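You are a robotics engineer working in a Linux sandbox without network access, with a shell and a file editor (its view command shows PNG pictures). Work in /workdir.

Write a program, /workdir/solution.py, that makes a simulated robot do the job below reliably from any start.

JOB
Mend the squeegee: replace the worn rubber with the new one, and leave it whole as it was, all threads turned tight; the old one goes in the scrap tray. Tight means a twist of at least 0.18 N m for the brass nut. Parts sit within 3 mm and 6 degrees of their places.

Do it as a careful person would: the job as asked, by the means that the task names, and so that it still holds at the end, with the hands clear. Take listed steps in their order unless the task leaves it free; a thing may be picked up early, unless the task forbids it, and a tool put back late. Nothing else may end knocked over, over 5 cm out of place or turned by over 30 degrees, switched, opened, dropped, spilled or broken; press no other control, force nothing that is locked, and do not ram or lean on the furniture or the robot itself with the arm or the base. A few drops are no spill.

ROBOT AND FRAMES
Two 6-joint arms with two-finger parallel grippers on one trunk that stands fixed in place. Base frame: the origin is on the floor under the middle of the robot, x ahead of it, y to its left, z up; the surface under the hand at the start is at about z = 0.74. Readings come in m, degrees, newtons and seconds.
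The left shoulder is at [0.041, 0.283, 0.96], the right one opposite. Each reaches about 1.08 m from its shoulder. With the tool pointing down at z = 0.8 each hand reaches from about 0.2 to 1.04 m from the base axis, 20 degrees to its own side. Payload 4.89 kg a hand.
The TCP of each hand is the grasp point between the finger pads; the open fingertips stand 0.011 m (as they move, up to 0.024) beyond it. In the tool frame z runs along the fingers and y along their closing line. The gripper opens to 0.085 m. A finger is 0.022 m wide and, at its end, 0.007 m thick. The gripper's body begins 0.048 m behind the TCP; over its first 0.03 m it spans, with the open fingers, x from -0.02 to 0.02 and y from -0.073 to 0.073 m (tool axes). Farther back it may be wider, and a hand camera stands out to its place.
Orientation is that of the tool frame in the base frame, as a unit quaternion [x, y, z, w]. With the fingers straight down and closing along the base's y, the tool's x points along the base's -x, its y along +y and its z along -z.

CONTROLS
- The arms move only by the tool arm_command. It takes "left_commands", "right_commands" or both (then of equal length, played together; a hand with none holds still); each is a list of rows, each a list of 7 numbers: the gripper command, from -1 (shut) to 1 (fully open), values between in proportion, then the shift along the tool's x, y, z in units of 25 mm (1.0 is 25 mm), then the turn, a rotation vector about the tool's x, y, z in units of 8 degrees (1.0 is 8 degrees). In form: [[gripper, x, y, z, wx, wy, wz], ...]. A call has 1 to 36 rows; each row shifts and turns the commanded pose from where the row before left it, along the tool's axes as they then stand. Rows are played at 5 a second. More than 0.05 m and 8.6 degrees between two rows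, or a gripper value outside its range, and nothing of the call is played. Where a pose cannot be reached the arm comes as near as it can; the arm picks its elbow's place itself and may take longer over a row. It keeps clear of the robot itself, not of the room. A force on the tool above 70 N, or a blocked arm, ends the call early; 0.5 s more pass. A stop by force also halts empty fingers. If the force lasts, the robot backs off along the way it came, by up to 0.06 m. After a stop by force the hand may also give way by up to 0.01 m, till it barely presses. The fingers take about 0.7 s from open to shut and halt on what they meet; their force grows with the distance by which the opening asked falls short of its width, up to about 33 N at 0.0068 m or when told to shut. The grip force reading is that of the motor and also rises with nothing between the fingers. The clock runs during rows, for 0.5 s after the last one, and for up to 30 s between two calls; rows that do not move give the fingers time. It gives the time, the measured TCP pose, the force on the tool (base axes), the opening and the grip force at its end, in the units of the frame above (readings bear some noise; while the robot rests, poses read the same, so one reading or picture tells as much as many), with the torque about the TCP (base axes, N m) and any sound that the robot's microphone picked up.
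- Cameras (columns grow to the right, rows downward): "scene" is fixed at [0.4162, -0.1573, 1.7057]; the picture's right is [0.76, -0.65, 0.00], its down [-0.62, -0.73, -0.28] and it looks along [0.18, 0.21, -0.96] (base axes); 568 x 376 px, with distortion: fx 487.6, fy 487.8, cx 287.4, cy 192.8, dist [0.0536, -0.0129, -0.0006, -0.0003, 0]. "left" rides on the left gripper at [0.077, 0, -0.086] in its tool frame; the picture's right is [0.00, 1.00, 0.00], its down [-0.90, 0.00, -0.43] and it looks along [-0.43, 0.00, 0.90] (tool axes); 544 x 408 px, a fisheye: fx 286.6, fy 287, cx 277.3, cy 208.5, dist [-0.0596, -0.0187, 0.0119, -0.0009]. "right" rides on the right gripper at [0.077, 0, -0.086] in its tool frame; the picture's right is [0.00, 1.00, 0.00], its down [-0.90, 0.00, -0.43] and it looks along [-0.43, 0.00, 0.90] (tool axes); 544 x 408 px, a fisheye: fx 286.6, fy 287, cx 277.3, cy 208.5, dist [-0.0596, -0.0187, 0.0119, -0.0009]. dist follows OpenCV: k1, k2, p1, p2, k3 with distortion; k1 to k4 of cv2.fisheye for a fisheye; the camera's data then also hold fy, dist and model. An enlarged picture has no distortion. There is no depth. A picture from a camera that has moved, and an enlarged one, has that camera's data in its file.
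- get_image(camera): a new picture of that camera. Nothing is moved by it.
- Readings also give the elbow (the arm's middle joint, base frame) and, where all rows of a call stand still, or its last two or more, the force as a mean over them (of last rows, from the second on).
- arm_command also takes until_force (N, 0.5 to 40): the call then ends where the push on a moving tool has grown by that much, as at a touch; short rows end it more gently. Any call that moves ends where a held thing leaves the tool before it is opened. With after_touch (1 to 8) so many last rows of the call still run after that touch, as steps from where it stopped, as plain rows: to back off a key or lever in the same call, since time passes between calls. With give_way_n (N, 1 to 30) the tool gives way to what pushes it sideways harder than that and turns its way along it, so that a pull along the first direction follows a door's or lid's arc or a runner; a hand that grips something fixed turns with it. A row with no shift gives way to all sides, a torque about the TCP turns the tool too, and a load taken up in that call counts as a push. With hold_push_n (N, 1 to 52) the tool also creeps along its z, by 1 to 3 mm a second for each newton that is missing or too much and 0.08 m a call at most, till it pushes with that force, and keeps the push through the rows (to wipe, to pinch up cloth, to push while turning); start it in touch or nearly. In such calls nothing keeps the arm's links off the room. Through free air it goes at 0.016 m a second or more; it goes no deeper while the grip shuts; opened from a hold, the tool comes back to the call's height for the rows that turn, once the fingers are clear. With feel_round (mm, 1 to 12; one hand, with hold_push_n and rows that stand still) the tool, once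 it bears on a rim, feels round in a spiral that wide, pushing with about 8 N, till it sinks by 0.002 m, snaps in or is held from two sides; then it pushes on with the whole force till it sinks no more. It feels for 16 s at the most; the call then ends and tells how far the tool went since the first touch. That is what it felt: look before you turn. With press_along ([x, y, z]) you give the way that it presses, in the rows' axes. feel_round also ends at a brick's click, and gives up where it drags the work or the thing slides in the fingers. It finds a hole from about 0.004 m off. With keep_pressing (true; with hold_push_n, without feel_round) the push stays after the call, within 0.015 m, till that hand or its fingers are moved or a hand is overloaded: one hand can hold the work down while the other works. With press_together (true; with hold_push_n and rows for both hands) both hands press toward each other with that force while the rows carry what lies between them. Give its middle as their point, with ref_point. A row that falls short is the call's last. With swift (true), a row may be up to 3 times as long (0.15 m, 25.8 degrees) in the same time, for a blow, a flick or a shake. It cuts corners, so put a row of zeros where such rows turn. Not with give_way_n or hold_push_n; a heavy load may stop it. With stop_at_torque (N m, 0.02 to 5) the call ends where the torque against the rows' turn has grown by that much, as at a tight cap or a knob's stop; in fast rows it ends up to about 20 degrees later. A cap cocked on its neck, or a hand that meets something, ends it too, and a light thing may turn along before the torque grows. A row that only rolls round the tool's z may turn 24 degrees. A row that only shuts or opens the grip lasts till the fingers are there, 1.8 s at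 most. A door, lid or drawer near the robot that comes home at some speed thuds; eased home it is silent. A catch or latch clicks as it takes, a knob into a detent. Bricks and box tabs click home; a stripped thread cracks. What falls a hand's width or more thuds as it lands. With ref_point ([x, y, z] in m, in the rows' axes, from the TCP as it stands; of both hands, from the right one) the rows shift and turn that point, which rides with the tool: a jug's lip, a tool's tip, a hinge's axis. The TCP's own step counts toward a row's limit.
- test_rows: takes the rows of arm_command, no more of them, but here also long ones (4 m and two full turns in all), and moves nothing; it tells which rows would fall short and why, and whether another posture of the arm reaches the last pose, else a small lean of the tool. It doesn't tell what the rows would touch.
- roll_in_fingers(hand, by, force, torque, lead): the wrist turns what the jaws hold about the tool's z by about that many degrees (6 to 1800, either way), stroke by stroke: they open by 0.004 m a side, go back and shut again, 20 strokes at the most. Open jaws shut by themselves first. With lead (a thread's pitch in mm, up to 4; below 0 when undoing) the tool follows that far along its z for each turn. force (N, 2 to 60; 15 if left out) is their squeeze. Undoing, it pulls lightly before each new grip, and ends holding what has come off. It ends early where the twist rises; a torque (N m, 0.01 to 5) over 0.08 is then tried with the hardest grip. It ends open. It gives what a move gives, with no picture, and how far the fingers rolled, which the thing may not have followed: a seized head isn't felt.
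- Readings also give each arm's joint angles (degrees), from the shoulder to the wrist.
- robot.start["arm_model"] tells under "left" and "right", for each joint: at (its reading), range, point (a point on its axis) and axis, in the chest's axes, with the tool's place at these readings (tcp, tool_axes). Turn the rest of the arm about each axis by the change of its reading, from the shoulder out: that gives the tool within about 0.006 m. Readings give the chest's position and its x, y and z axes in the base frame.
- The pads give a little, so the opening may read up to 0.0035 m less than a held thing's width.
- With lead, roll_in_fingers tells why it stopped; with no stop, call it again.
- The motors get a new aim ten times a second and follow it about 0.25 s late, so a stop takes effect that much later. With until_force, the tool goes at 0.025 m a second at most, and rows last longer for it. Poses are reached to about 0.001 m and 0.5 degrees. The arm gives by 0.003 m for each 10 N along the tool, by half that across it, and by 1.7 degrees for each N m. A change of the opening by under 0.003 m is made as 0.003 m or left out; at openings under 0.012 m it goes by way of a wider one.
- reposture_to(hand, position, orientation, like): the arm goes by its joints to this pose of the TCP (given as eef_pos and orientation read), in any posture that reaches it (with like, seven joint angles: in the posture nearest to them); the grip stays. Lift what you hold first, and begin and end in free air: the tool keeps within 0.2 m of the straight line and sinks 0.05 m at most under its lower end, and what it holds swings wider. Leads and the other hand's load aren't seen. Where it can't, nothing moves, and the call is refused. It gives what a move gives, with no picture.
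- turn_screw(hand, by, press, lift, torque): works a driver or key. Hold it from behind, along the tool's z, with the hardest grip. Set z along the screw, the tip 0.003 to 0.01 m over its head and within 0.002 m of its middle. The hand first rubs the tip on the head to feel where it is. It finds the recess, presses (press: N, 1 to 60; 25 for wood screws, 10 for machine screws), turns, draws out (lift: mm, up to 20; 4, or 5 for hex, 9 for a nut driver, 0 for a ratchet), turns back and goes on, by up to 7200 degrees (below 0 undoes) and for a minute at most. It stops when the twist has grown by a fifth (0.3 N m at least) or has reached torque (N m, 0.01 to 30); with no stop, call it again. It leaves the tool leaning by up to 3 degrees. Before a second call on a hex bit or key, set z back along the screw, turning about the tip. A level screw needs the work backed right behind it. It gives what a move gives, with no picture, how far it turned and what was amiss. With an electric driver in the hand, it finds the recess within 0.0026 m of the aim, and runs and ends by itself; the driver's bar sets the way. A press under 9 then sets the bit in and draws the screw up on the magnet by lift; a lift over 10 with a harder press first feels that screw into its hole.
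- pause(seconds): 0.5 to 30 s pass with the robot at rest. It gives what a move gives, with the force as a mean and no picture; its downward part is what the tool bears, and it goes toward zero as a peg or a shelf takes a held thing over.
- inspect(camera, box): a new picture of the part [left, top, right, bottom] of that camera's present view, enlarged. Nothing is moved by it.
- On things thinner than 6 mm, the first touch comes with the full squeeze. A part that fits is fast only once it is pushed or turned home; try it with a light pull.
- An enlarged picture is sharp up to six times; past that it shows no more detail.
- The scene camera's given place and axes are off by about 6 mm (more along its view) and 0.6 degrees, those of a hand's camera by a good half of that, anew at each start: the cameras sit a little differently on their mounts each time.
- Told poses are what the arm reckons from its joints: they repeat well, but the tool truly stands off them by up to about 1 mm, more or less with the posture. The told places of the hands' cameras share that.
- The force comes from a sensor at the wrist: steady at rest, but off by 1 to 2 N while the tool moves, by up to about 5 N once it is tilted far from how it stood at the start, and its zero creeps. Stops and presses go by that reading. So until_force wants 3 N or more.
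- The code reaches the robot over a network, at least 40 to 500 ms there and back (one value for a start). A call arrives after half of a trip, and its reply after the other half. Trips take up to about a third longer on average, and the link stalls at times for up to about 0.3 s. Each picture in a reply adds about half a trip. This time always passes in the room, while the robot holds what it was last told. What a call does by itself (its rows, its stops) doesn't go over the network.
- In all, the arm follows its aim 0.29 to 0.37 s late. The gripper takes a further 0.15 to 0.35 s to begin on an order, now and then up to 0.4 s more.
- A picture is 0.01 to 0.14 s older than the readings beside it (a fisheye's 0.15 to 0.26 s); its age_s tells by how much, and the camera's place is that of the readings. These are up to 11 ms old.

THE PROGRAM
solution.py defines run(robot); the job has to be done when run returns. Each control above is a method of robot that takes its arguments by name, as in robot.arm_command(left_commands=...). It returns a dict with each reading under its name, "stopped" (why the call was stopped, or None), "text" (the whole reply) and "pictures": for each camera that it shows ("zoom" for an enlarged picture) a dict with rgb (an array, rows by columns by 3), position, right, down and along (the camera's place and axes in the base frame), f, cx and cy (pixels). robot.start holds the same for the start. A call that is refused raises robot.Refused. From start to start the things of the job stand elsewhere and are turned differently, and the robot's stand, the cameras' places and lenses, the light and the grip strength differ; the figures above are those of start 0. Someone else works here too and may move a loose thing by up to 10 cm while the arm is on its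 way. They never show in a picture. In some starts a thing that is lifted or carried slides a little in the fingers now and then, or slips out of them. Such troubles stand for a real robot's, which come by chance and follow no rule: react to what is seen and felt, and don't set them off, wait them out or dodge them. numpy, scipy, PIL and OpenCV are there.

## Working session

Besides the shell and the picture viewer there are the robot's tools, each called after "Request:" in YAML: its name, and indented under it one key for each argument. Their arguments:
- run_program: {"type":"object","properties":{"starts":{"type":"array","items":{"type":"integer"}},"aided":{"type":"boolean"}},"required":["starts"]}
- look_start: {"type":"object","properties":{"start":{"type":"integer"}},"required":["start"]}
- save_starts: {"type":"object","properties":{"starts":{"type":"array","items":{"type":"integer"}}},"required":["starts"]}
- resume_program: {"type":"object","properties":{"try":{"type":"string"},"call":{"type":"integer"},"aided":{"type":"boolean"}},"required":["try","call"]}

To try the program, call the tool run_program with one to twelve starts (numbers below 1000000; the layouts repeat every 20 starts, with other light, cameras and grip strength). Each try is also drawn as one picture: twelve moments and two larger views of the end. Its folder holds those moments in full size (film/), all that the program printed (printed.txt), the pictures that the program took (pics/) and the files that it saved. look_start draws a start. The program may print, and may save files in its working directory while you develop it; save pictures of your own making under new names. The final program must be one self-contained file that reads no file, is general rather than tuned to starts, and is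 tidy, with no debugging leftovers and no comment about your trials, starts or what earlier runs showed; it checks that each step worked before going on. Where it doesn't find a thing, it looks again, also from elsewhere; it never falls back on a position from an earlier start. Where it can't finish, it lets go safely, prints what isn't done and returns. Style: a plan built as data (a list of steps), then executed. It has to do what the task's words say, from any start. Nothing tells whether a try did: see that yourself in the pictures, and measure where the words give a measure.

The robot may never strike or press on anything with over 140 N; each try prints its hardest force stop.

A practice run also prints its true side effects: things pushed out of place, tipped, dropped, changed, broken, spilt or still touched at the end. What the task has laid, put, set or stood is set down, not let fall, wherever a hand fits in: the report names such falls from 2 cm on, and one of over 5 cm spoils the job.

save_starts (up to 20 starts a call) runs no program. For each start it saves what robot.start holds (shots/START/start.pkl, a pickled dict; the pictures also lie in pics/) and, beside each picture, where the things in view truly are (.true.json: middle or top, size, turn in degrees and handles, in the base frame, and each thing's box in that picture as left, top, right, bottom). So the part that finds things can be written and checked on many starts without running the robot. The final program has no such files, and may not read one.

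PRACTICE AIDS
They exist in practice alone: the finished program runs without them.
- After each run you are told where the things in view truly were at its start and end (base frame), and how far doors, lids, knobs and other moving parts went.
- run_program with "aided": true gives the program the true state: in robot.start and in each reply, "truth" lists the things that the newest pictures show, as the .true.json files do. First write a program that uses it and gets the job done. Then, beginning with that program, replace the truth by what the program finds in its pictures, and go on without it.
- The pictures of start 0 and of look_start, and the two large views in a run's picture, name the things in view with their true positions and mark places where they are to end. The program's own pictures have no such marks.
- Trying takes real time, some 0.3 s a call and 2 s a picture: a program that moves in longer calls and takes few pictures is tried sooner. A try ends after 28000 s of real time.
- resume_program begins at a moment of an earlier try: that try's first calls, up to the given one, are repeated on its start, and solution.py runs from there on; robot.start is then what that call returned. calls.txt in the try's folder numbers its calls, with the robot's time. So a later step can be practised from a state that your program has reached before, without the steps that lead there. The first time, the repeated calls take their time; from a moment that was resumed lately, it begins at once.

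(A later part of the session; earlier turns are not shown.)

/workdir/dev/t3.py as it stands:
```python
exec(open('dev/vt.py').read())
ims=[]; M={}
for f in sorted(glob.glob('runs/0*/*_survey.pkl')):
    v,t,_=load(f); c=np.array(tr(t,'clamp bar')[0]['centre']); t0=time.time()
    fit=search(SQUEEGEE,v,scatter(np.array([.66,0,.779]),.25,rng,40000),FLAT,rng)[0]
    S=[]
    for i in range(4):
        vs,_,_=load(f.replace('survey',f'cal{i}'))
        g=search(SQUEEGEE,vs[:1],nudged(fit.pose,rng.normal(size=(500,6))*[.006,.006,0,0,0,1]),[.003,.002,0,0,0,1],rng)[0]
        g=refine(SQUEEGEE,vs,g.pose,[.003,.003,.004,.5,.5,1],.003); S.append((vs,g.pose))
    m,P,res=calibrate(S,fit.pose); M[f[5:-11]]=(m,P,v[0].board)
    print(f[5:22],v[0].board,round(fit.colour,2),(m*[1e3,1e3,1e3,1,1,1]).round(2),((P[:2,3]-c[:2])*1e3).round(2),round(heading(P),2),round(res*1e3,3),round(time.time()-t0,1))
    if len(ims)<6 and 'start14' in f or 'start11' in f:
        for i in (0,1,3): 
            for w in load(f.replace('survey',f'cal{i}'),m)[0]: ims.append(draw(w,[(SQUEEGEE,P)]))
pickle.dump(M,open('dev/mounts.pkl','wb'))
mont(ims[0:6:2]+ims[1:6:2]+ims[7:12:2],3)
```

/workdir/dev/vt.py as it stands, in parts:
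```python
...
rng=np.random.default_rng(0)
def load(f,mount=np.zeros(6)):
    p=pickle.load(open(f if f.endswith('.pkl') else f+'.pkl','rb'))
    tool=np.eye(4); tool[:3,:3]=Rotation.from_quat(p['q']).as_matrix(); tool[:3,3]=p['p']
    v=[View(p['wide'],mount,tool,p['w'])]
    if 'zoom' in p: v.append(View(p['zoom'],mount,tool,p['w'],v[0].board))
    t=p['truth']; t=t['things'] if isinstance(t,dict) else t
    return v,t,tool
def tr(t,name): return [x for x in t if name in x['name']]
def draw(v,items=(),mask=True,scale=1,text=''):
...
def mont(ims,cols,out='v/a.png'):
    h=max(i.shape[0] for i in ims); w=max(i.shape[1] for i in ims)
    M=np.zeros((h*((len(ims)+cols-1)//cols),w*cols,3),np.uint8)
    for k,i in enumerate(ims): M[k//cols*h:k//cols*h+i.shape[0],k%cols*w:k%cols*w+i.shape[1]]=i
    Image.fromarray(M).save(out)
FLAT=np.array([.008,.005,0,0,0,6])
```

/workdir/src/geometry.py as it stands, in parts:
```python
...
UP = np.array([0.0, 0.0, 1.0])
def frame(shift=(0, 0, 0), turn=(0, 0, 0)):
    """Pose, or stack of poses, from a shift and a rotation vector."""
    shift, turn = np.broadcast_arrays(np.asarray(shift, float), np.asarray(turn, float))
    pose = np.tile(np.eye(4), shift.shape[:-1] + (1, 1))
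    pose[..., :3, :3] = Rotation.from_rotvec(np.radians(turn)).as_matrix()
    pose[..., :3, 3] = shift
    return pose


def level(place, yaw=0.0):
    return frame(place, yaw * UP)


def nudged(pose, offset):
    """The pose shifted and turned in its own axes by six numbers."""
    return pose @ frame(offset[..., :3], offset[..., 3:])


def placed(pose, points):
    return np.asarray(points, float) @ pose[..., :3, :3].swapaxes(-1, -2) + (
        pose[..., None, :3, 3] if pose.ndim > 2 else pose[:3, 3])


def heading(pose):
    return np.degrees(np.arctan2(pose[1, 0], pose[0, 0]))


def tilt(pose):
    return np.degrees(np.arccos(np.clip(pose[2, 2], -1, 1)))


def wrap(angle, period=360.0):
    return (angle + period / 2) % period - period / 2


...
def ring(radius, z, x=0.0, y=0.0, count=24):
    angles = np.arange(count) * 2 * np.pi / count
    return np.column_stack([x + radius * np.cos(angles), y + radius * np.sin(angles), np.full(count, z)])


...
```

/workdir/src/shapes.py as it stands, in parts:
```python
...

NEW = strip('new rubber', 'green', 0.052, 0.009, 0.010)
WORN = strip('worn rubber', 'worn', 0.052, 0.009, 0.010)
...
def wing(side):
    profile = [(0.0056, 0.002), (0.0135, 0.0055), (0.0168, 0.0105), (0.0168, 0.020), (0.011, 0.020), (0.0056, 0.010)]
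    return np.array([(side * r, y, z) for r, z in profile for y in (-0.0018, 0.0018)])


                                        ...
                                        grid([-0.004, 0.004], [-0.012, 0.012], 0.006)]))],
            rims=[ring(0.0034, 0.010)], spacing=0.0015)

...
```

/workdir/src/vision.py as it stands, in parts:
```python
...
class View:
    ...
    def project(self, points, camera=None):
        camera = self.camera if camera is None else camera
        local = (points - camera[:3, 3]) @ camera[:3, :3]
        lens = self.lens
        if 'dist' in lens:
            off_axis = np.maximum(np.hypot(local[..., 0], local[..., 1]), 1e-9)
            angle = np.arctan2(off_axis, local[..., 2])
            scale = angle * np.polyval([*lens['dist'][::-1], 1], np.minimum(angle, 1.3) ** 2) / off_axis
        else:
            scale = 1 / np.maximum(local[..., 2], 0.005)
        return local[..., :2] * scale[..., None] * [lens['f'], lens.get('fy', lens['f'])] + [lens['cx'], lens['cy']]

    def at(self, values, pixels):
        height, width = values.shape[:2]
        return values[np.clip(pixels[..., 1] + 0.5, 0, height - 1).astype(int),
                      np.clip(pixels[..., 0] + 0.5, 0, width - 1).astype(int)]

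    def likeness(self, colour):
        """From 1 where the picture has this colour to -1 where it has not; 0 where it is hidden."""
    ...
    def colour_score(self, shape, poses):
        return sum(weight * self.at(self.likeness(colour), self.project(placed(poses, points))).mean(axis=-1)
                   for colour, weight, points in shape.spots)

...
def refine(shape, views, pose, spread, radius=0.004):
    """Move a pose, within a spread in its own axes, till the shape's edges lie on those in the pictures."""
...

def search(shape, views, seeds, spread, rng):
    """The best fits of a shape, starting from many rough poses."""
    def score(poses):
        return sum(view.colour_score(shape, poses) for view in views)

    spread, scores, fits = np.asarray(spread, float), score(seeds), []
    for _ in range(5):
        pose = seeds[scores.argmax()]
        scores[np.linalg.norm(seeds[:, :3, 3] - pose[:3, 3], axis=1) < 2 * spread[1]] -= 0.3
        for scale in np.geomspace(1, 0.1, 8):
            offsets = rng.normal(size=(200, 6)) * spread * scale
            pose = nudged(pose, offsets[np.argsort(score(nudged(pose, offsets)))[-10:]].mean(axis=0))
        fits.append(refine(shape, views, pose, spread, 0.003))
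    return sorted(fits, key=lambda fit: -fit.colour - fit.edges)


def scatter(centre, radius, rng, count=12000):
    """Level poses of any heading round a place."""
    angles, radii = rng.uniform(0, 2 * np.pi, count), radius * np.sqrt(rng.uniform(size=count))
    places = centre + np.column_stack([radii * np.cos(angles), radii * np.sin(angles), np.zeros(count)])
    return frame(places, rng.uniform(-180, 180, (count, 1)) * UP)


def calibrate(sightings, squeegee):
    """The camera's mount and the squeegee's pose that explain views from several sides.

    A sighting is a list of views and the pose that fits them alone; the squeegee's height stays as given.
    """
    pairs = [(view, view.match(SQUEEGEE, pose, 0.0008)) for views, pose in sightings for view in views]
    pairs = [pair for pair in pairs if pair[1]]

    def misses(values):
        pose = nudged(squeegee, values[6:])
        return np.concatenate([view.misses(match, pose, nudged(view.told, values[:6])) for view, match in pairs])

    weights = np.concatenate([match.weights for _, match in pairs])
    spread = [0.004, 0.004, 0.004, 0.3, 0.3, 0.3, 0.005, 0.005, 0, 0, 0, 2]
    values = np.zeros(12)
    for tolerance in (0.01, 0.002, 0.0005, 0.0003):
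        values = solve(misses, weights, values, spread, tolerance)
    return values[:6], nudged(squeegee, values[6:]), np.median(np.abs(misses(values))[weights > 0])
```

View /workdir/v/a.png

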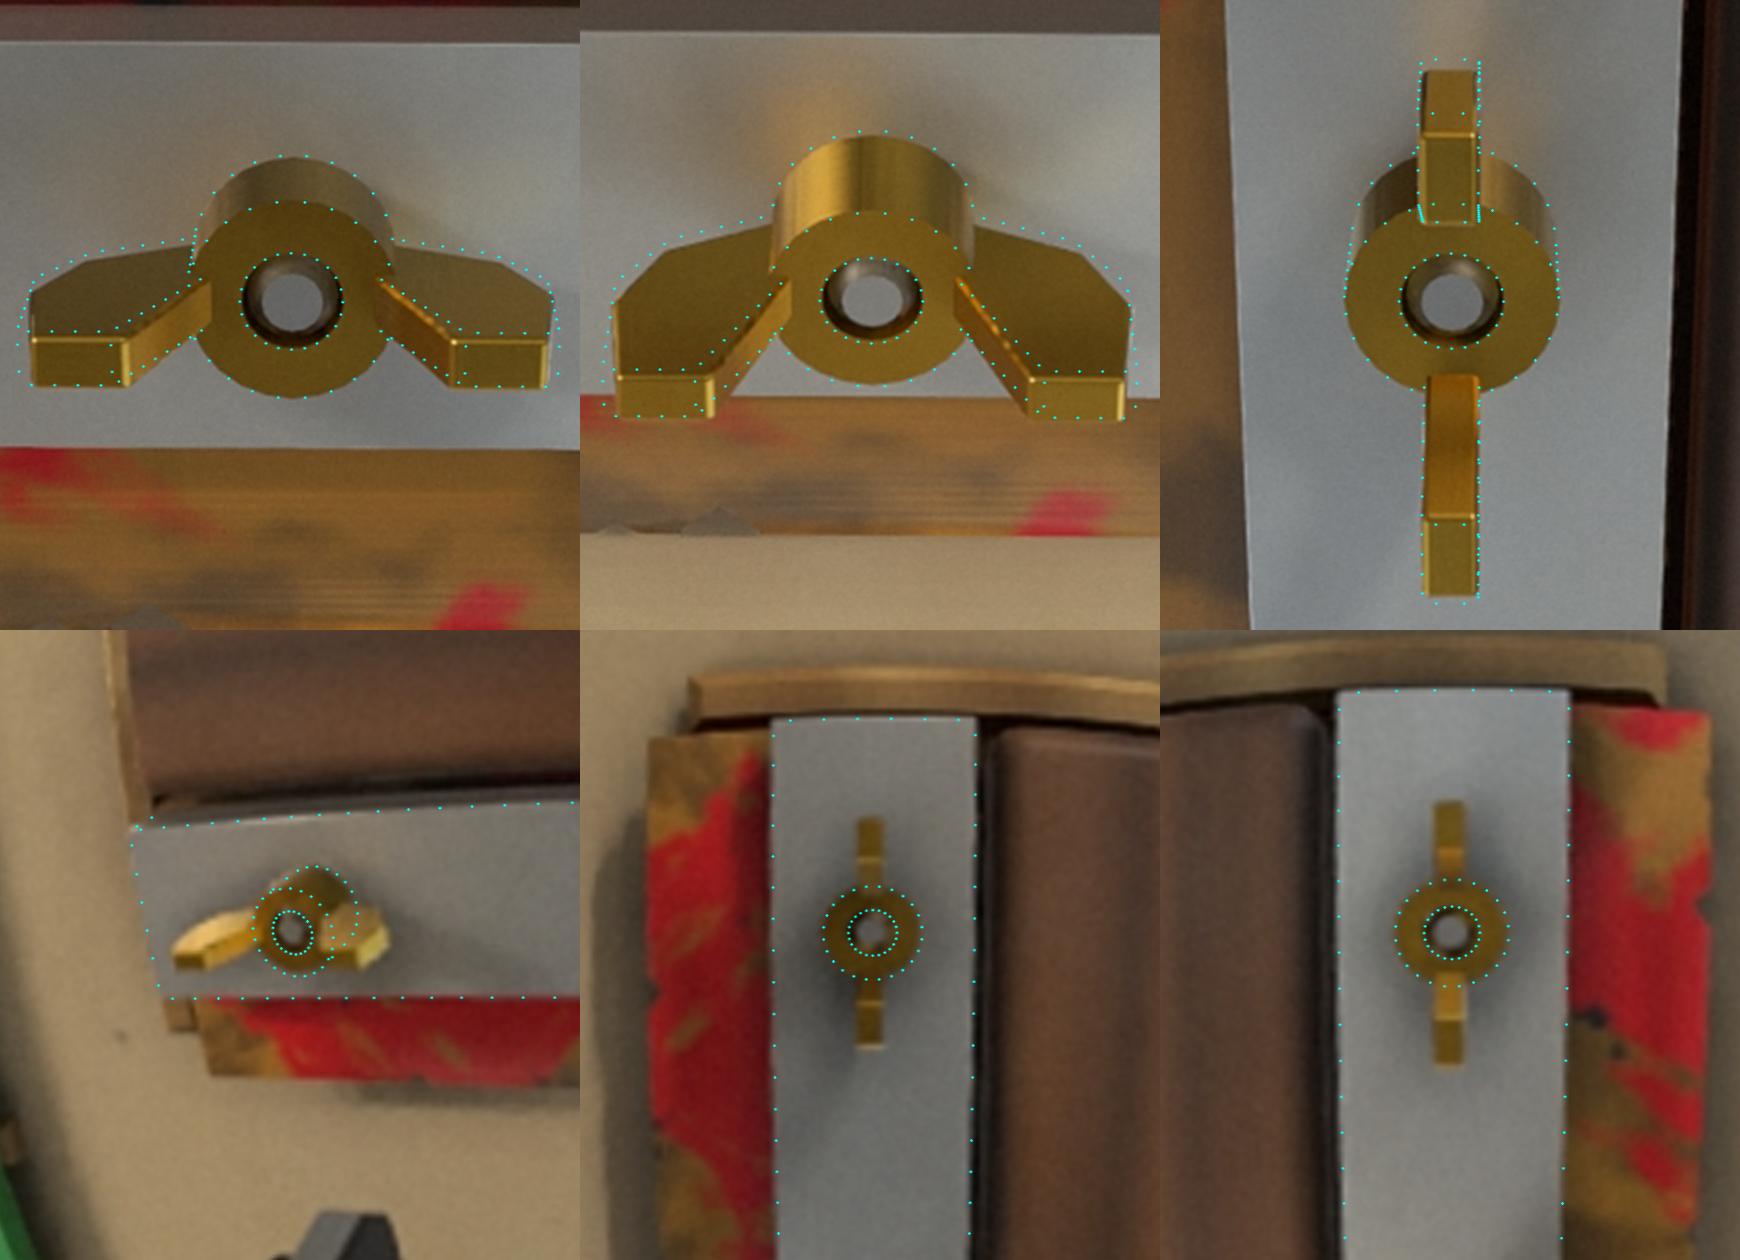

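```bash
cd /workdir; python - <<'E'
s=open('src/vision.py').read()
s=s.replace("""        return local[..., :2] * scale[..., None] * [lens['f'], lens.get('fy', lens['f'])] + [lens['cx'], lens['cy']]
""","""        focus, centre = [lens['f'], lens.get('fy', lens['f'])], [lens['cx'] - 0.5, lens['cy'] - 0.5]
        return local[..., :2] * scale[..., None] * focus + centre
""")
a=s.index('def scatter'); b=s.index('def calibrate')
s=s[:a]+'''def scatter(shape, view, centre, radius, rng, rise=0.0, lean=0.0):
    """Rough poses of any heading round a place, where the picture has the shape's main colour."""
    colour, _, points = shape.spots[0]
    places = centre + rng.uniform([-radius, -radius, 0], [radius, radius, rise], (300000, 3))
    like = view.at(view.likeness(colour), view.project(places + points[0, 2] * UP))
    places = places[np.argsort(-like - rng.uniform(0, 1.5, len(like)))[:12000]]
    return (frame(places, rng.uniform(-180, 180, (len(places), 1)) * UP)
            @ frame(turn=rng.normal(size=places.shape) * [lean, lean / 2, 0]))


'''+s[b:]
open('src/vision.py','w').write(s)
s=open('src/shapes.py').read()
s=s.replace("[(0.0056, 0.002), (0.0135, 0.0055), (0.0168, 0.0105), (0.0168, 0.020), (0.011, 0.020), (0.0056, 0.010)]","[(0.0055, 0.002), (0.0133, 0.006), (0.0165, 0.011), (0.0162, 0.020), (0.0106, 0.020), (0.0055, 0.010)]").replace("ring(0.0034,","ring(0.00325,")
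open('src/shapes.py','w').write(s)
E
sed -i 's/scatter(np.array(\[.66,0,.779\]),.25,rng,40000)/scatter(SQUEEGEE,v[0],np.array([.66,0,.779]),.3,rng)/' dev/t3.py
python dev/t3.py 2>&1 | sed 's/np.float[0-9]*//g'
cat > dev/t5.py <<'E'
exec(open('dev/vt.py').read())
M=pickle.load(open('dev/mounts.pkl','rb')); ims=[]
FREE=np.array([.008,.005,.006,6,4,6])
for f in sorted(glob.glob('runs/010*/new_end*.pkl')+glob.glob('runs/010*/new_far0.pkl')+glob.glob('runs/010*/new_near00.pkl')):
    m,P,b=M[f[5:f.rindex('/')]+'/right']; v,t,tool=load(f,m); x=tr(t,'new rubber')[0]; t0=time.time()
    fits=search(NEW.shape,v,scatter(NEW.shape,v[0],np.array([*tool[:2,3],.757]),.2,rng,.035,8),FREE,rng); g=fits[0]
    e=(g.pose[:3,3]-x['centre'])*1e3
    print(f[9:-4].ljust(20),e.round(1),round(wrap(heading(g.pose)-x['yaw']),1),round(tilt(g.pose),1),x['tilt'],[(round(float(x.colour),2),round(float(x.edges),2)) for x in fits[:3]],round(time.time()-t0,1))
    if x['tilt']>3 and 'end' in f or abs(e).max()>4: ims.append(draw(v[0],[(NEW.shape,g.pose)],text=f))
mont(ims[:9],3)
E
python dev/t5.py
```

```text
007_start0/left_s [0.15 0.24] 0.52 [ 1.4   2.31 -4.55  0.1  -0.22 -0.05] [-0.26  0.06] -90.03 0.216 3.1
007_start0/right_ [0.17 0.26] 0.62 [-0.82 -0.33 -3.74  0.17 -0.13  0.17] [0.8  0.31] -89.81 0.16 2.8
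007_start14/left_ [0.13 0.23] 0.68 [-1.68 -0.29 -5.58  0.08  0.34 -0.43] [ 0.19 -0.06] -89.9 0.169 3.0
007_start14/right [0.18 0.3 ] 0.6 [ 1.03 -1.94 -3.2   0.31 -0.04  0.09] [ 0.14 -0.25] -89.74 0.169 2.3
007_start2/left_s [0.11 0.25] 0.72 [-0.25  2.09  1.54  0.03 -0.33 -0.26] [-0.04 -0.26] -90.03 0.174 2.4
007_start2/right_ [0.15 0.25] 0.62 [ 0.45 -2.41 -3.32  0.22  0.05 -0.02] [-1.11 -0.85] -89.73 0.228 2.8
010_start1/right_ [0.15 0.27] 0.63 [ 3.26 -0.57 -6.1   0.06  0.12 -0.42] [ 1.06 -0.33] -89.72 0.193 2.3
010_start10/right [0.1 0.2] 0.71 [-2.29  2.08 -3.97  0.04 -0.05  0.07] [0.4  0.52] -89.9 0.142 3.0
010_start11/right [0.23 0.32] 0.57 [-3.09  3.44 -3.81  0.3  -0.05 -0.18] [0.23 0.69] -90.06 0.172 3.2
010_start12/right [0.14 0.24] 0.31 [-3.19 -3.58 -8.16  0.27 -0.12  0.17] [-0.67  0.38] -90.04 0.205 2.6
010_start14/right [0.18 0.3 ] 0.63 [ 1.38 -2.26 -3.15  0.23 -0.16  0.25] [ 0.13 -0.38] -89.95 0.191 3.2
010_start3/right_ [0.14 0.27] 0.69 [ 2.45  0.07  3.98  0.05 -0.06 -0.35] [0.12 0.34] -89.91 0.145 2.8
010_start4/right_ [0.07 0.19] 0.61 [ 0.86 -2.96 -3.42  0.2  -0.27 -0.2 ] [-0.06  1.3 ] -89.79 0.244 2.6
010_start5/right_ [0.14 0.23] 0.62 [ 2.02  1.46 -3.66  0.21  0.13 -0.3 ] [-0.38  0.69] -89.97 0.16 3.3
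010_start6/right_ [0.15 0.24] 0.7 [ 2.5   1.16  2.3   0.02  0.01 -0.22] [-0.73 -0.61] -90.26 0.146 3.0
010_start7/right_ [0.15 0.24] 0.71 [-1.33  2.04  3.26  0.58 -0.13 -0.25] [-0.39  0.84] -89.95 0.152 2.5
010_start8/right_ [0.14 0.29] 0.6 [ 2.04  1.24 -2.24  0.22 -0.26 -0.05] [1.1  0.34] -89.78 0.169 3.1
010_start9/right_ [0.15 0.23] 0.71 [ 0.28  1.74 -3.98  0.17  0.4  -0.41] [0.46 0.39] -89.85 0.141 3.0
start1/new_end0      [  5.2   0.4 -31.3] -0.2 1.1 25 [(0.63, 0.69), (0.63, 0.44), (0.54, 0.4)] 0.3
start1/new_far0      [ 0.8 -0.6  1.1] 0.3 3.0 0 [(0.98, 0.86), (0.97, 0.8), (0.98, 0.78)] 0.3
start1/new_near00    [ 1.  -0.5  0.8] 0.2 0.3 0 [(0.97, 0.94), (0.97, 0.94), (0.97, 0.6)] 0.4
start10/new_end0     [0.4 0.3 0.6] 0.2 0.1 0 [(0.98, 0.98), (0.98, 0.6), (0.98, 0.6)] 0.4
start10/new_end1     [-0.1  0.5  0.7] 0.5 0.4 0 [(0.98, 0.98), (0.98, 0.6), (0.98, 0.6)] 0.4
start10/new_far0     [0.  0.1 0.5] 0.1 0.2 0 [(0.98, 0.89), (0.98, 0.66), (0.98, 0.6)] 0.4
start10/new_near00   [-0.1  0.4  0.5] 0.0 0.4 0 [(0.97, 0.99), (0.97, 0.99), (0.97, 0.99)] 0.4
start11/new_end0     [ 0.7  1.1 -0.7] -0.5 14.8 14 [(0.65, 0.91), (0.65, 0.9), (0.61, 0.54)] 0.3
start11/new_far0     [0.  0.8 0.3] -0.1 1.9 0 [(0.98, 0.81), (0.98, 0.66), (0.98, 0.6)] 0.4
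start11/new_near00   [0.5 0.4 0.4] -0.1 1.0 0 [(0.97, 0.96), (0.96, 0.6), (0.96, 0.6)] 0.4
start12/new_end0     [-0.3  0.3  0.3] -0.2 0.2 0 [(0.96, 0.96), (0.94, 0.63), (0.96, 0.6)] 0.3
start12/new_end1     [-0.8  0.5  0.6] -0.2 0.4 0 [(0.97, 0.95), (0.97, 0.95), (0.97, 0.6)] 0.3
start12/new_far0     [-0.8  0.  -0.2] -0.1 1.9 0 [(0.97, 0.86), (0.97, 0.86), (0.98, 0.82)] 0.3
start12/new_near00   [-0.5  0.3  0.7] -0.1 0.6 0 [(0.96, 0.94), (0.96, 0.6), (0.96, 0.59)] 0.3
start14/new_end0     [ 0.4 -0.8  0.2] 0.1 0.3 0 [(0.97, 0.92), (0.97, 0.91), (0.97, 0.6)] 0.3
start14/new_end1     [ 0.1  0.5 -1.6] -179.5 18.0 15 [(0.72, 0.61), (0.66, 0.5), (0.67, 0.47)] 0.3
start14/new_far0     [ 0.5 -0.4  0.5] 0.0 1.7 0 [(0.98, 0.84), (0.97, 0.76), (0.98, 0.6)] 0.3
start14/new_near00   [ 0.2 -0.5  0.5] -0.0 0.3 0 [(0.97, 0.94), (0.97, 0.94), (0.97, 0.94)] 0.3
start3/new_end0      [ 0.2 -0.1  0.5] -0.0 0.5 0 [(0.97, 0.94), (0.97, 0.93), (0.97, 0.61)] 0.3
start3/new_end1      [ 0.6 -0.1  0.6] 0.1 0.3 0 [(0.97, 0.98), (0.97, 0.98), (0.97, 0.98)] 0.3
start3/new_far0      [-0.4  0.4  0.1] 0.1 0.7 0 [(0.98, 0.91), (0.98, 0.91), (0.98, 0.89)] 0.4
start3/new_near00    [0.3 0.3 0.7] 0.1 0.3 0 [(0.97, 1.0), (0.97, 1.0), (0.94, 0.9)] 0.3
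start4/new_end0      [0.8 1.4 0.5] 0.2 0.3 0 [(0.97, 0.93), (0.96, 0.68), (0.96, 0.6)] 0.3
start4/new_end1      [0.3 1.2 1.8] 0.3 8.0 0 [(0.95, 0.82), (0.97, 0.61), (0.94, 0.63)] 0.3
start4/new_far0      [0.5 0.7 0.1] -179.8 0.6 0 [(0.98, 0.61), (0.98, 0.61), (0.95, 0.64)] 0.4
start4/new_near00    [0.3 0.7 0.4] 0.2 1.1 0 [(0.96, 0.95), (0.95, 0.94), (0.95, 0.93)] 0.3
start5/new_end0      [-1.   1.2  0.3] -0.2 0.4 0 [(0.97, 1.0), (0.97, 0.98), (0.98, 0.63)] 0.3
start5/new_end1      [-0.   0.3  0.8] -0.0 2.7 0 [(0.97, 0.91), (0.98, 0.62), (0.96, 0.58)] 0.3
start5/new_far0      [-0.8  0.6  1.1] -0.0 3.0 0 [(0.98, 0.9), (0.98, 0.89), (0.98, 0.87)] 0.3
start5/new_near00    [-0.3  0.7  0.5] 180.0 0.2 0 [(0.97, 0.63), (0.97, 0.61), (0.96, 0.6)] 0.3
start6/new_end0      [-0.4 -0.9  0.4] -0.0 0.5 0 [(0.97, 0.99), (0.97, 0.6), (0.97, 0.6)] 0.3
start6/new_end1      [-1.3 -1.1  0.4] -0.2 0.5 0 [(0.97, 1.0), (0.97, 0.99), (0.97, 0.99)] 0.3
start6/new_far0      [-1.1 -0.8 -0.1] -0.3 0.2 0 [(0.98, 0.89), (0.98, 0.88), (0.94, 0.76)] 0.3
start6/new_near00    [-1.1 -0.8  0.7] -0.3 0.2 0 [(0.97, 0.99), (0.96, 0.99), (0.96, 0.99)] 0.3
start7/new_end0      [-0.9  0.5  0.8] 0.4 0.2 0 [(0.97, 0.99), (0.97, 0.6), (0.97, 0.6)] 0.3
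start7/new_end1      [-0.7  0.4  0.7] -0.2 1.0 0 [(0.98, 0.95), (0.98, 0.59), (0.97, 0.57)] 0.3
start7/new_far0      [-0.7  0.5  0.5] -180.0 0.4 0 [(0.98, 0.59), (0.98, 0.59), (0.98, 0.58)] 0.3
start7/new_near00    [-0.2  0.6  0.6] -0.0 0.3 0 [(0.97, 0.98), (0.97, 0.6), (0.97, 0.6)] 0.3
start8/new_end0      [-10.1  15.1   4.9] -179.7 19.7 17 [(0.47, 0.48), (0.47, 0.43), (0.4, 0.5)] 0.3
start8/new_far0      [1.  0.  1.4] 0.1 2.0 0 [(0.97, 0.81), (0.98, 0.8), (0.97, 0.69)] 0.3
start8/new_near00    [1.1 0.1 1. ] 0.2 0.8 0 [(0.96, 0.94), (0.97, 0.94), (0.96, 0.94)] 0.3
start9/new_end0      [-0.1  0.   0.8] 179.8 0.4 0 [(0.98, 0.69), (0.98, 0.68), (0.98, 0.68)] 0.3
start9/new_end1      [-0.1  0.5 -0.6] 0.5 11.6 11 [(0.69, 0.99), (0.69, 0.98), (0.69, 0.68)] 0.3
start9/new_far0      [0.1 0.5 0.6] 0.2 0.1 0 [(0.98, 0.95), (0.98, 0.67), (0.98, 0.63)] 0.3
start9/new_near00    [0.5 0.3 0.9] 0.1 0.2 0 [(0.96, 1.0), (0.96, 1.0), (0.96, 0.64)] 0.3
```

View /workdir/v/a.png

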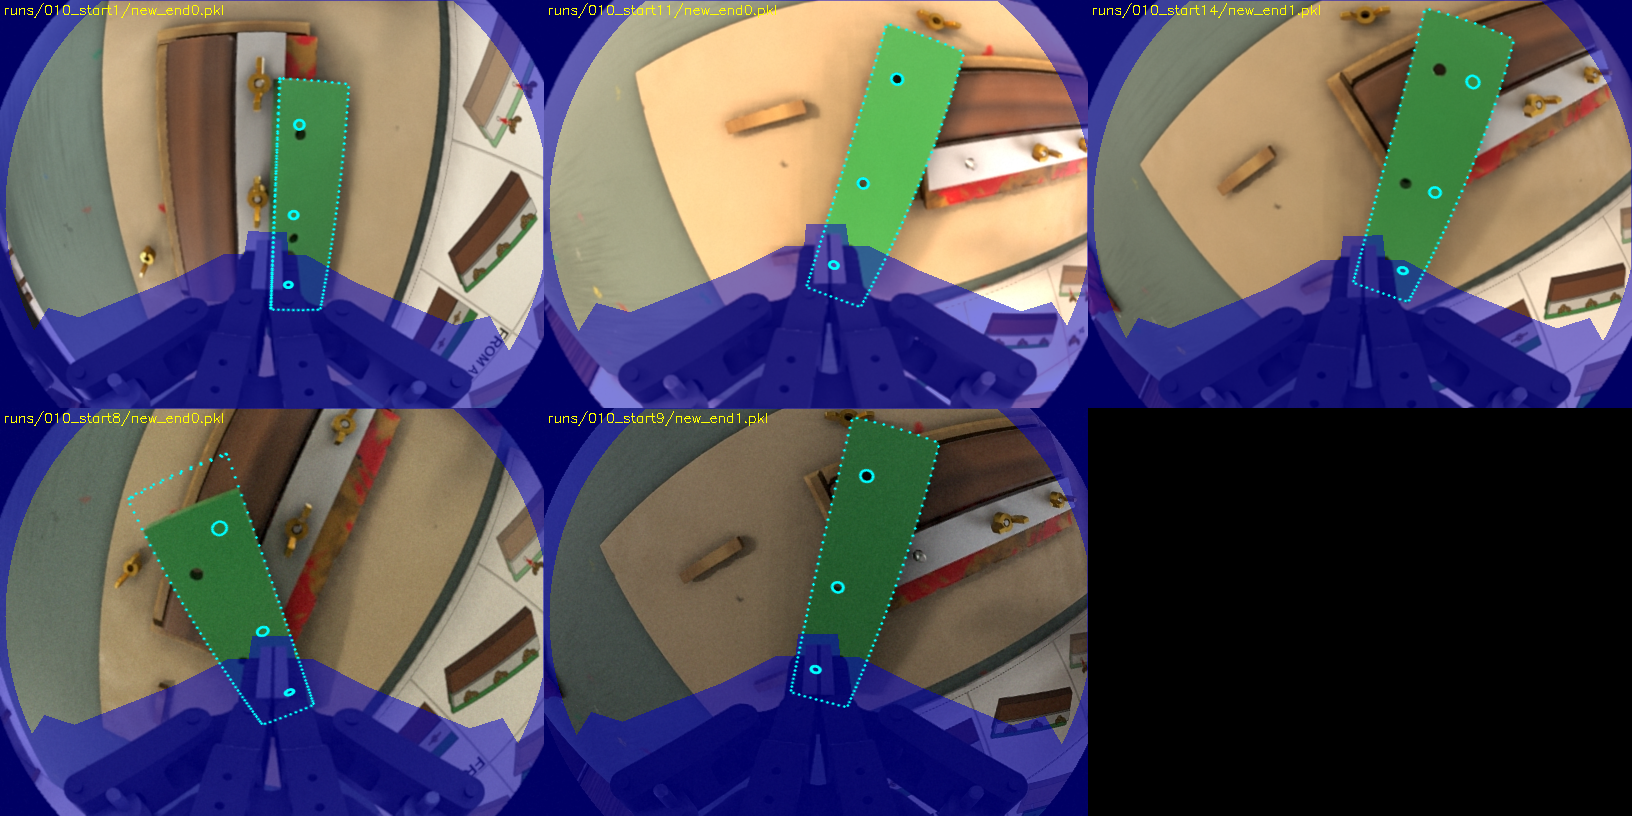

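```bash
cd /workdir; python - <<'E'
s=open('src/vision.py').read()
a=s.index('def search'); b=s.index('def scatter')
s=s[:a]+'''def search(shape, views, seeds, spread, rng):
    """The best fit of a shape: rough poses climb toward its colours, the best are fitted to its edges."""
    def score(poses):
        return sum(view.colour_score(shape, poses) for view in views)

    poses = seeds
    for keep, scale in zip((200, 100, 60, 40, 30, 20, 12, 8, 6), np.geomspace(1.2, 0.2, 9)):
        poses = poses[np.argsort(-score(poses))[:keep]]
        offsets = rng.normal(size=(len(poses), 2400 // keep, 6)) * spread * scale
        offsets[:, 0] = 0
        tries = nudged(poses[:, None], offsets)
        poses = tries[np.arange(len(poses)), score(tries).argmax(axis=1)]
    fits = [refine(shape, views, pose @ turn, spread) for pose in poses for turn in (np.eye(4), HALF_TURN)]
    return max(fits, key=lambda fit: fit.colour + fit.edges)


'''+s[b:]
open('src/vision.py','w').write(s)
s=open('src/geometry.py').read()
s=s.replace("def level(","HALF_TURN = frame(turn=180 * UP)\n\n\ndef level(")
s=s.replace("""    pose[..., :3, :3] = Rotation.from_rotvec(np.radians(turn)).as_matrix()
""","""    pose[..., :3, :3] = Rotation.from_rotvec(np.radians(turn).reshape(-1, 3)).as_matrix().reshape(*turn.shape, 3)
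""")
open('src/geometry.py','w').write(s)
E
sed -i 's/,rng)\[0\]/,rng)/' dev/t3.py; sed -i 's/; g=fits\[0\]/; g=fits; fits=[g]/' dev/t5.py
python dev/t3.py 2>&1 | cut -c1-40 | awk '{print $1,$4,$5}' | tr '\n' ';'; python dev/t5.py | awk '{print}' | grep -E "end|far" | grep -vE "\(0\.9[0-9], (0\.[89][0-9]*|1\.0)\)"
cat > dev/t6.py <<'E'
exec(open('dev/vt.py').read())
M=pickle.load(open('dev/mounts.pkl','rb')); ims=[]
FREE=np.array([.008,.005,.006,6,4,6]); NS=np.array([.003,.003,0,0,0,15])
def rep(f,g,x,dz=0):
    e=(g.pose[:3,3]-x['centre']+dz*UP)*1e3
    print(f[5:].ljust(28),e.round(1),round(wrap(heading(g.pose)-x['yaw'],180),1),round(tilt(g.pose),1),x['tilt'],round(float(g.colour),2),round(float(g.edges),2))
for f in sorted(glob.glob('runs/010*/nut_parked.pkl')):
    m,P,b=M[f[5:f.rindex('/')]+'/right']; v,t,tool=load(f,m); x=min(tr(t,'nut'),key=lambda x:x['centre'][2])
    g=search(NUT,v[:1],scatter(NUT,v[0],np.array([*tool[:2,3],.752]),.13,rng),NS,rng); rep(f,g,x,.01)
    g=refine(NUT,v[1:],g.pose,NS+[0,0,.001,0,0,0],.002); rep(f,g,x,.01)
    if 'start11' in f: ims.append(draw(v[1],[(NUT,g.pose)]))
m,P,b=M['007_start14/right']
for n in('008_start14/survey3','008_start14/bare','008_start14/bare90','009_start14/new_on','009_start14/bar_on'):
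    v,t,tool=load('runs/'+n,m); S=[.0015,.0015,0,0,0,.5]
    for vs in (v[:1],v):
        g=search(STUDS,vs,nudged(P,rng.normal(size=(2000,6))*[.004,.004,0,0,0,1.5]),S,rng); print(n,((g.pose-P)[:3,3]*1e3).round(2),round(wrap(heading(g.pose)-heading(P),180),2),round(float(g.colour),2),round(float(g.edges),2),tr(t,'handle')[0]['centre'],tr(t,'handle')[0]['yaw'])
    if len(v)>1: ims.append(draw(v[1],[(STUDS,g.pose)]))
for n,S,name in(('008_start14/survey3',BAR,'bar'),('009_start14/bar_before',BAR,'bar'),('009_start14/bar_on',BAR,'bar'),('009_start14/new_on',NEW,'new'),('009_start14/worn_before',WORN,'worn'),('009_start14/worn_held',WORN,'worn'),('009_start14/worn_over',WORN,'worn'),('009_start14/tray_done',WORN,'worn')):
    v,t,tool=load('runs/'+n,m); x=tr(t,name)[0]
    g=search(S.shape,v[:1],scatter(S.shape,v[0],np.array([*tool[:2,3],.757]),.2,rng,.035,8),FREE,rng); rep('runs/'+n,g,x)
    if 'worn' in name or 'before' in n: ims.append(draw(v[0],[(S.shape,g.pose)],text=n))
for k in list(M)[::3]:
    v,t,tool=load(f'runs/{k}_survey',M[k][0]); x=tr(t,'scrap tray')[0]
    g=search(TRAY,v,scatter(TRAY,v[0],np.array([*tool[:2,3],.78]),.4,rng),FLAT,rng); rep('runs/'+k,g,x,-.014)
ims.append(draw(v[0],[(TRAY,g.pose)]))
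ims=[i if i.shape[0]==408 else cv2.resize(i,(408,408),interpolation=cv2.INTER_AREA) for i in ims]
mont(ims,3)
E
python dev/t6.py
```

```text
007_start0/left_s 0.53 [;007_start0/right_ 0.62 [-0.8;007_start14/left_ 0.68 [-1.6;007_start14/right ] 0.62;007_start2/left_s 0.72 [-0.2;007_start2/right_ 0.62 [;010_start1/right_ 0.63 [;010_start10/right 0.71 [-2.29;010_start11/right 0.57 [-3.0;010_start12/right 0.62 [-3.1;010_start14/right ] 0.63;010_start3/right_ 0.68 [;010_start4/right_ 0.61 [;010_start5/right_ 0.62 [;010_start6/right_ 0.7 [;010_start7/right_ 0.71 [-1.3;010_start8/right_ 0.6 [;010_start9/right_ 0.71 [;start1/new_end0      [  6.7   4.  -36.3] 3.3 19.6 25 [(0.62, 0.57)] 0.4
start11/new_end0     [ 0.8  1.2 -0.9] -0.4 16.8 14 [(0.65, 0.91)] 0.5
start14/new_end1     [ 0.   0.1 -0.2] 0.2 16.1 15 [(0.72, 0.99)] 0.4
start8/new_end0      [1.5 0.9 0.3] 0.1 18.3 17 [(0.49, 0.9)] 0.4
start9/new_end1      [-0.1  0.5 -0.7] 0.5 12.0 11 [(0.69, 0.99)] 0.5
010_start1/nut_parked.pkl    [ 0.9 -1.5 -0. ] 0.3 0.0 0 0.73 0.68
010_start1/nut_parked.pkl    [ 0.7 -1.2 -0.5] 0.2 0.0 0 0.76 1.0
010_start10/nut_parked.pkl   [ 0.3  0.9 -0. ] 0.1 0.0 0 0.82 0.72
010_start10/nut_parked.pkl   [ 0.2  1.2 -0.4] 0.1 0.0 0 0.87 0.98
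010_start11/nut_parked.pkl   [-0.   1.2 -0. ] 1.0 0.0 0 0.71 0.71
010_start11/nut_parked.pkl   [-0.2  1.5 -0.5] 0.4 0.0 0 0.8 0.98
010_start12/nut_parked.pkl   [-0.1  0.5 -0. ] -0.2 0.0 0 0.66 0.75
010_start12/nut_parked.pkl   [-0.3  0.8 -0.5] -0.0 0.0 0 0.86 1.0
010_start14/nut_parked.pkl   [-0.1 -0.5 -0. ] 0.2 0.0 0 0.73 0.77
010_start14/nut_parked.pkl   [-0.2  0.  -0.5] 0.2 0.0 0 0.91 1.0
010_start3/nut_parked.pkl    [ 0.5  0.6 -0. ] 0.7 0.0 0 0.74 0.75
010_start3/nut_parked.pkl    [ 0.4  0.9 -0.5] 0.4 0.0 0 0.89 0.98
010_start4/nut_parked.pkl    [ 0.5  0.5 -0. ] 1.3 0.0 0 0.63 0.7
010_start4/nut_parked.pkl    [ 0.3  1.1 -0.4] 0.9 0.0 0 0.91 1.0
010_start5/nut_parked.pkl    [-0.4  0.7 -0. ] 1.0 0.0 0 0.72 0.74
010_start5/nut_parked.pkl    [-0.6  1.1 -0.4] -0.2 0.0 0 0.91 0.99
010_start6/nut_parked.pkl    [-0.3 -1.1 -0. ] 0.8 0.0 0 0.8 0.81
010_start6/nut_parked.pkl    [-0.5 -0.8 -0.5] 0.1 0.0 0 0.88 1.0
010_start7/nut_parked.pkl    [ 0.2  0.4 -0. ] 0.0 0.0 0 0.75 0.68
010_start7/nut_parked.pkl    [-0.   0.8 -0.3] 0.6 0.0 0 0.85 0.99
010_start8/nut_parked.pkl    [ 0.9 -0.1 -0. ] 1.3 0.0 0 0.77 0.68
010_start8/nut_parked.pkl    [ 0.8  0.3 -0.4] 0.6 0.0 0 0.83 0.99
010_start9/nut_parked.pkl    [ 0.7  0.4 -0. ] -0.0 0.0 0 0.73 0.78
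010_start9/nut_parked.pkl    [ 0.6  0.8 -0.3] -0.0 0.0 0 0.9 0.99
008_start14/survey3 [ 0.67 -0.15  0.  ] -0.12 0.95 0.57 [0.606, -0.09, 0.77] -90.0
008_start14/survey3 [ 0.67 -0.17  0.  ] -0.07 0.95 0.59 [0.606, -0.09, 0.77] -90.0
008_start14/bare [ 0.75 -0.2   0.  ] -0.05 0.95 0.74 [0.606, -0.09, 0.77] -90.0
008_start14/bare [ 1.2 -0.1  0. ] -0.06 0.94 0.75 [0.606, -0.09, 0.77] -90.0
008_start14/bare90 [ 0.79  0.02 -0.  ] -0.04 0.92 0.72 [0.606, -0.09, 0.77] -90.0
008_start14/bare90 [ 0.65  0.4  -0.  ] -0.03 0.92 0.76 [0.606, -0.09, 0.77] -90.0
009_start14/new_on [0.62 0.09 0.  ] 0.04 0.93 0.72 [0.606, -0.09, 0.77] -90.0
009_start14/new_on [ 0.95 -0.35  0.  ] 0.04 0.91 0.66 [0.606, -0.09, 0.77] -90.0
009_start14/bar_on [13.24  1.43  0.  ] 0.34 0.47 0.24 [0.606, -0.09, 0.77] -90.0
009_start14/bar_on [13.43  0.47  0.  ] 0.0 0.46 0.27 [0.606, -0.09, 0.77] -90.0
008_start14/survey3          [-0.1 -0.3  0.6] 0.8 1.7 0 0.93 0.69
009_start14/bar_before       [-0.2 -0.2  0.4] 0.1 0.1 0 0.92 0.98
009_start14/bar_on           [-0.1  0.6  1.5] 0.3 6.1 0 0.94 0.79
009_start14/new_on           [ 0.1 -0.3  0.6] 0.3 0.7 0 0.93 0.86
009_start14/worn_before      [-0.1 -0.4  0.6] 0.1 0.1 0 0.8 0.95
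009_start14/worn_held        [-0.4  0.7 -8.4] -0.7 5.1 1 0.59 0.56
009_start14/worn_over        [ 0.8  0.4 -1.2] 0.8 11.6 12 0.38 0.87
009_start14/tray_done        [  0.5   3.7 -19.8] 1.6 21.3 8 0.61 0.48
007_start0/left              [ 0.8 -0.5 -0. ] -89.8 0.0 0 0.46 0.48
007_start14/right            [-4.4 -1.3 -0. ] -89.9 0.0 0 0.49 0.55
010_start1/right             [-2.8 -3.8  0. ] -88.7 0.0 0 0.76 0.35
010_start12/right            [-4.2 -2.4 -0. ] 89.9 0.0 0 0.65 0.44
010_start4/right             [-2.9 -0.6  0. ] -89.6 0.0 0 0.66 0.67
010_start7/right             [-3.6 -5.9  0. ] 89.4 0.0 0 0.72 0.37
```

View /workdir/v/a.png

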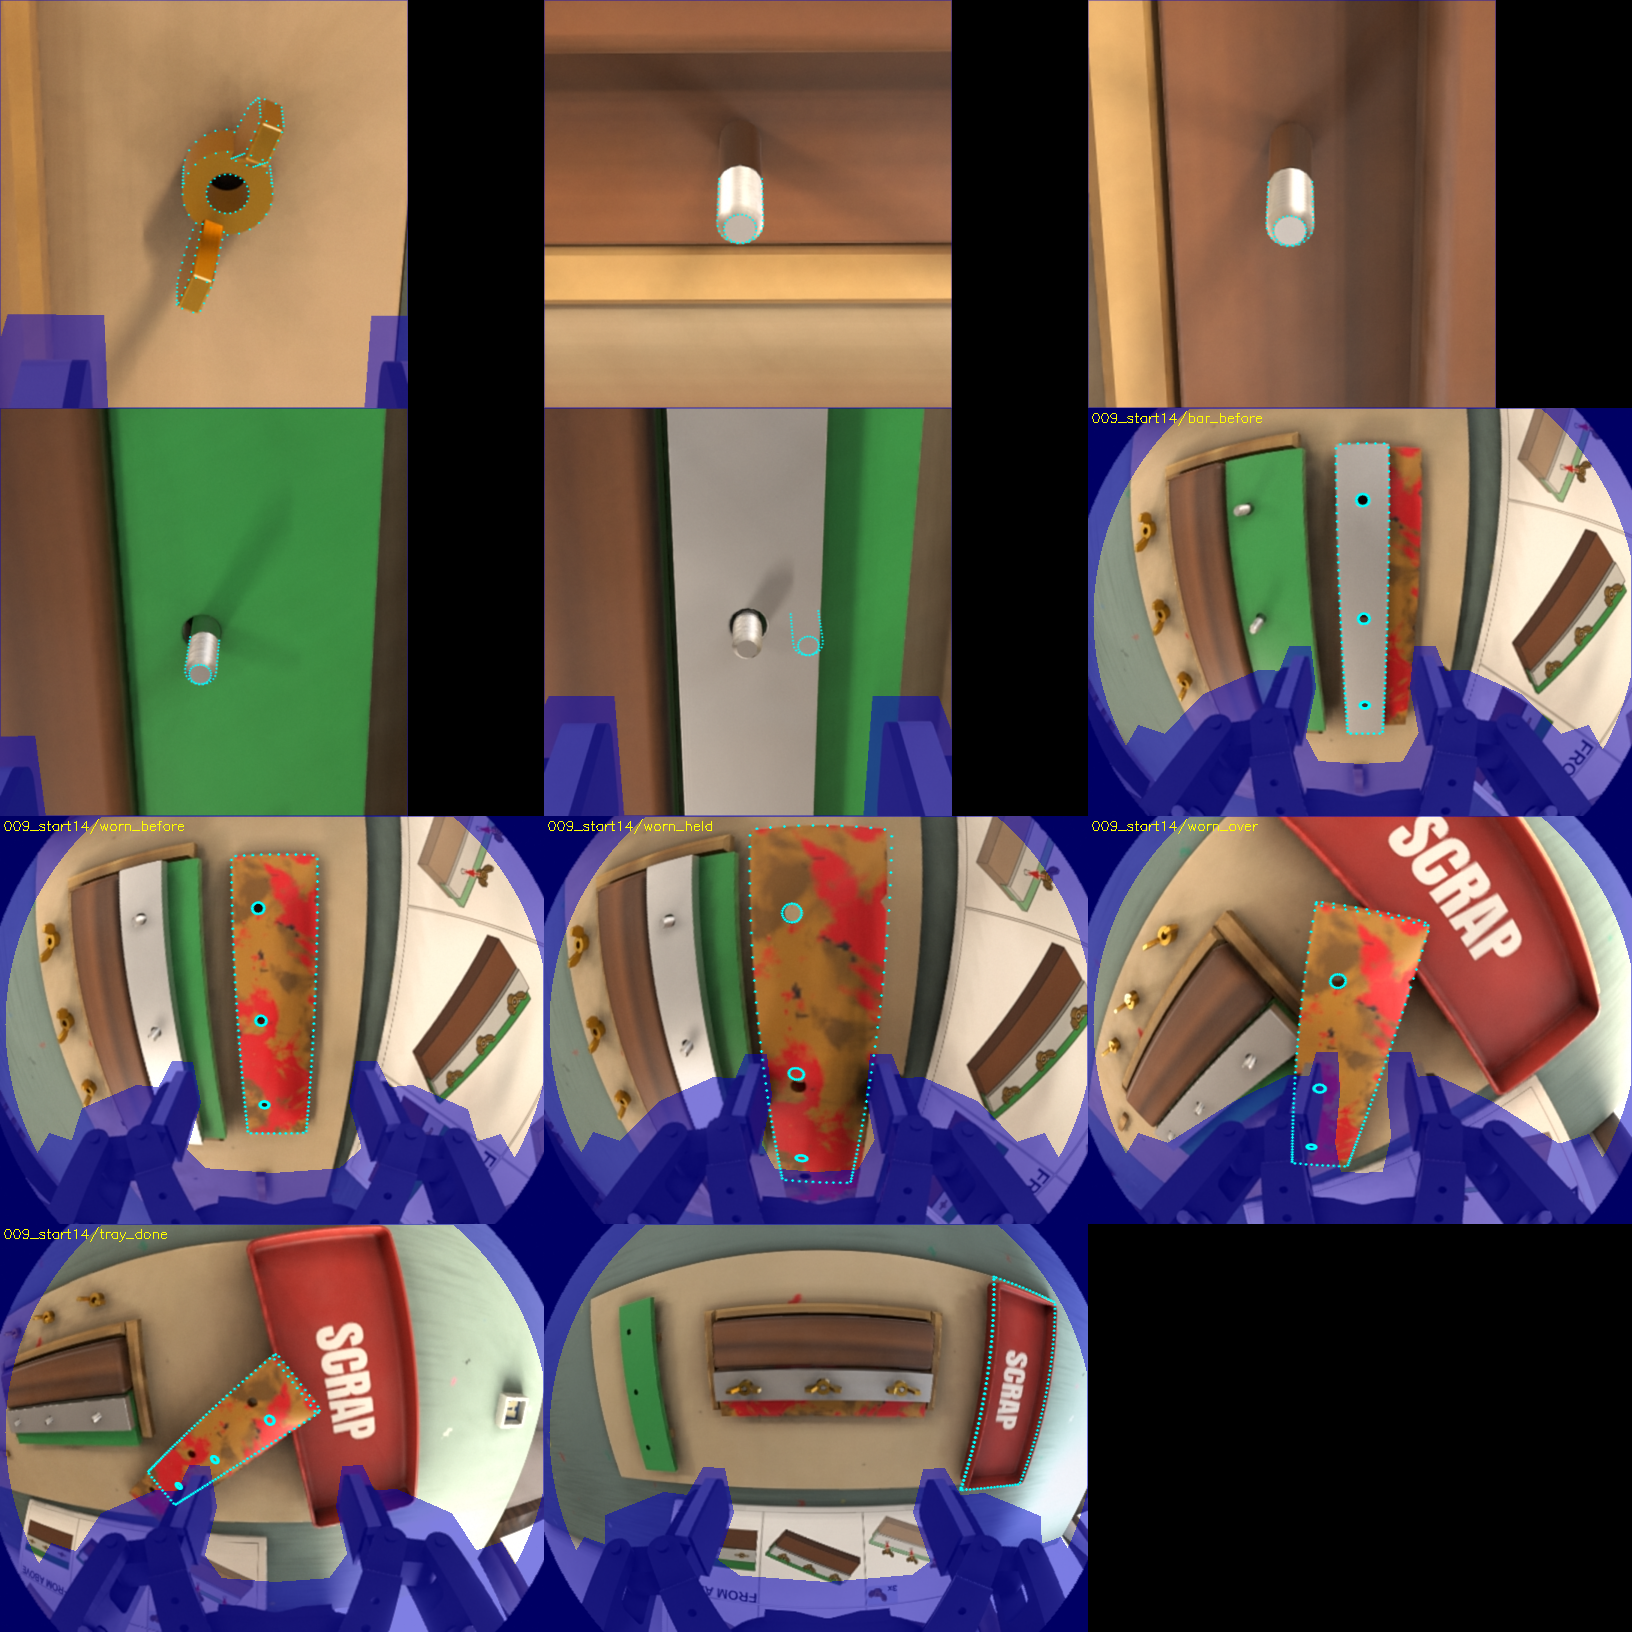

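```bash
cd /workdir; ls src dev; cat > dev/t7.py <<'E'
exec(open('dev/vt.py').read())
M=pickle.load(open('dev/mounts.pkl','rb')); ims=[]
m,P,b=M['007_start14/right']; P=P.copy(); P[:2,3]+=[.00075,-.00005]
for n in('008_start14/bare','008_start14/bare90','009_start14/new_on'):
    v,t,tool=load('runs/'+n,m); w=v[1]; im=draw(w,[(STUDS,P)],scale=4); c=(w.project(placed(P,[0,0,.002]))*4).astype(int); ims.append(im[max(0,c[1]-300):c[1]+260,c[0]-270:c[0]+270])
for n in ('009_start14/tray_done','009_start14/worn_over'):
    v,t,tool=load('runs/'+n,m); x=tr(t,'scrap tray')[0]; print(x)
    ims.append(draw(v[0],[(TRAY,level([*x['centre'][:2],.78],x['yaw']))],scale=2,mask=False)[:700,350:950])
v,t,tool=load('runs/009_start14/new_before',m); x=tr(t,'new')[0]
g=refine(NEW.shape,v,level([*x['centre'][:2],.7645],x['yaw']),[.003,.003,.002,0,0,1]); print(g.pose[:3,3],g[1:]); ims.append(draw(v[1],[(NEW.shape,g.pose)],scale=2)[250:850,200:800])
mont(ims,3)
E
python dev/t7.py
```

```text
dev:
col.py
col2.py
e1.py
e2.py
e3.py
lib.py
mont.py
mounts.pkl
pk.py
t1.py
t2.py
t3.py
t4.py
t5.py
t6.py
vt.py

src:
geometry.py
head.py
shapes.py
vision.py
{'name': 'scrap tray', 'centre': [0.616, 0.21, 0.766], 'size': [0.11, 0.262, 0.028], 'yaw': -77.0, 'tilt': 0, 'foot_top_z': [0.752, 0.78]}
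{'name': 'scrap tray', 'centre': [0.631, 0.15, 0.766], 'size': [0.11, 0.262, 0.028], 'yaw': -90.0, 'tilt': 0, 'foot_top_z': [0.752, 0.78]}
[ 0.6314 -0.3054  0.7647] (np.float64(0.9718928184904088), np.float64(0.925))
```

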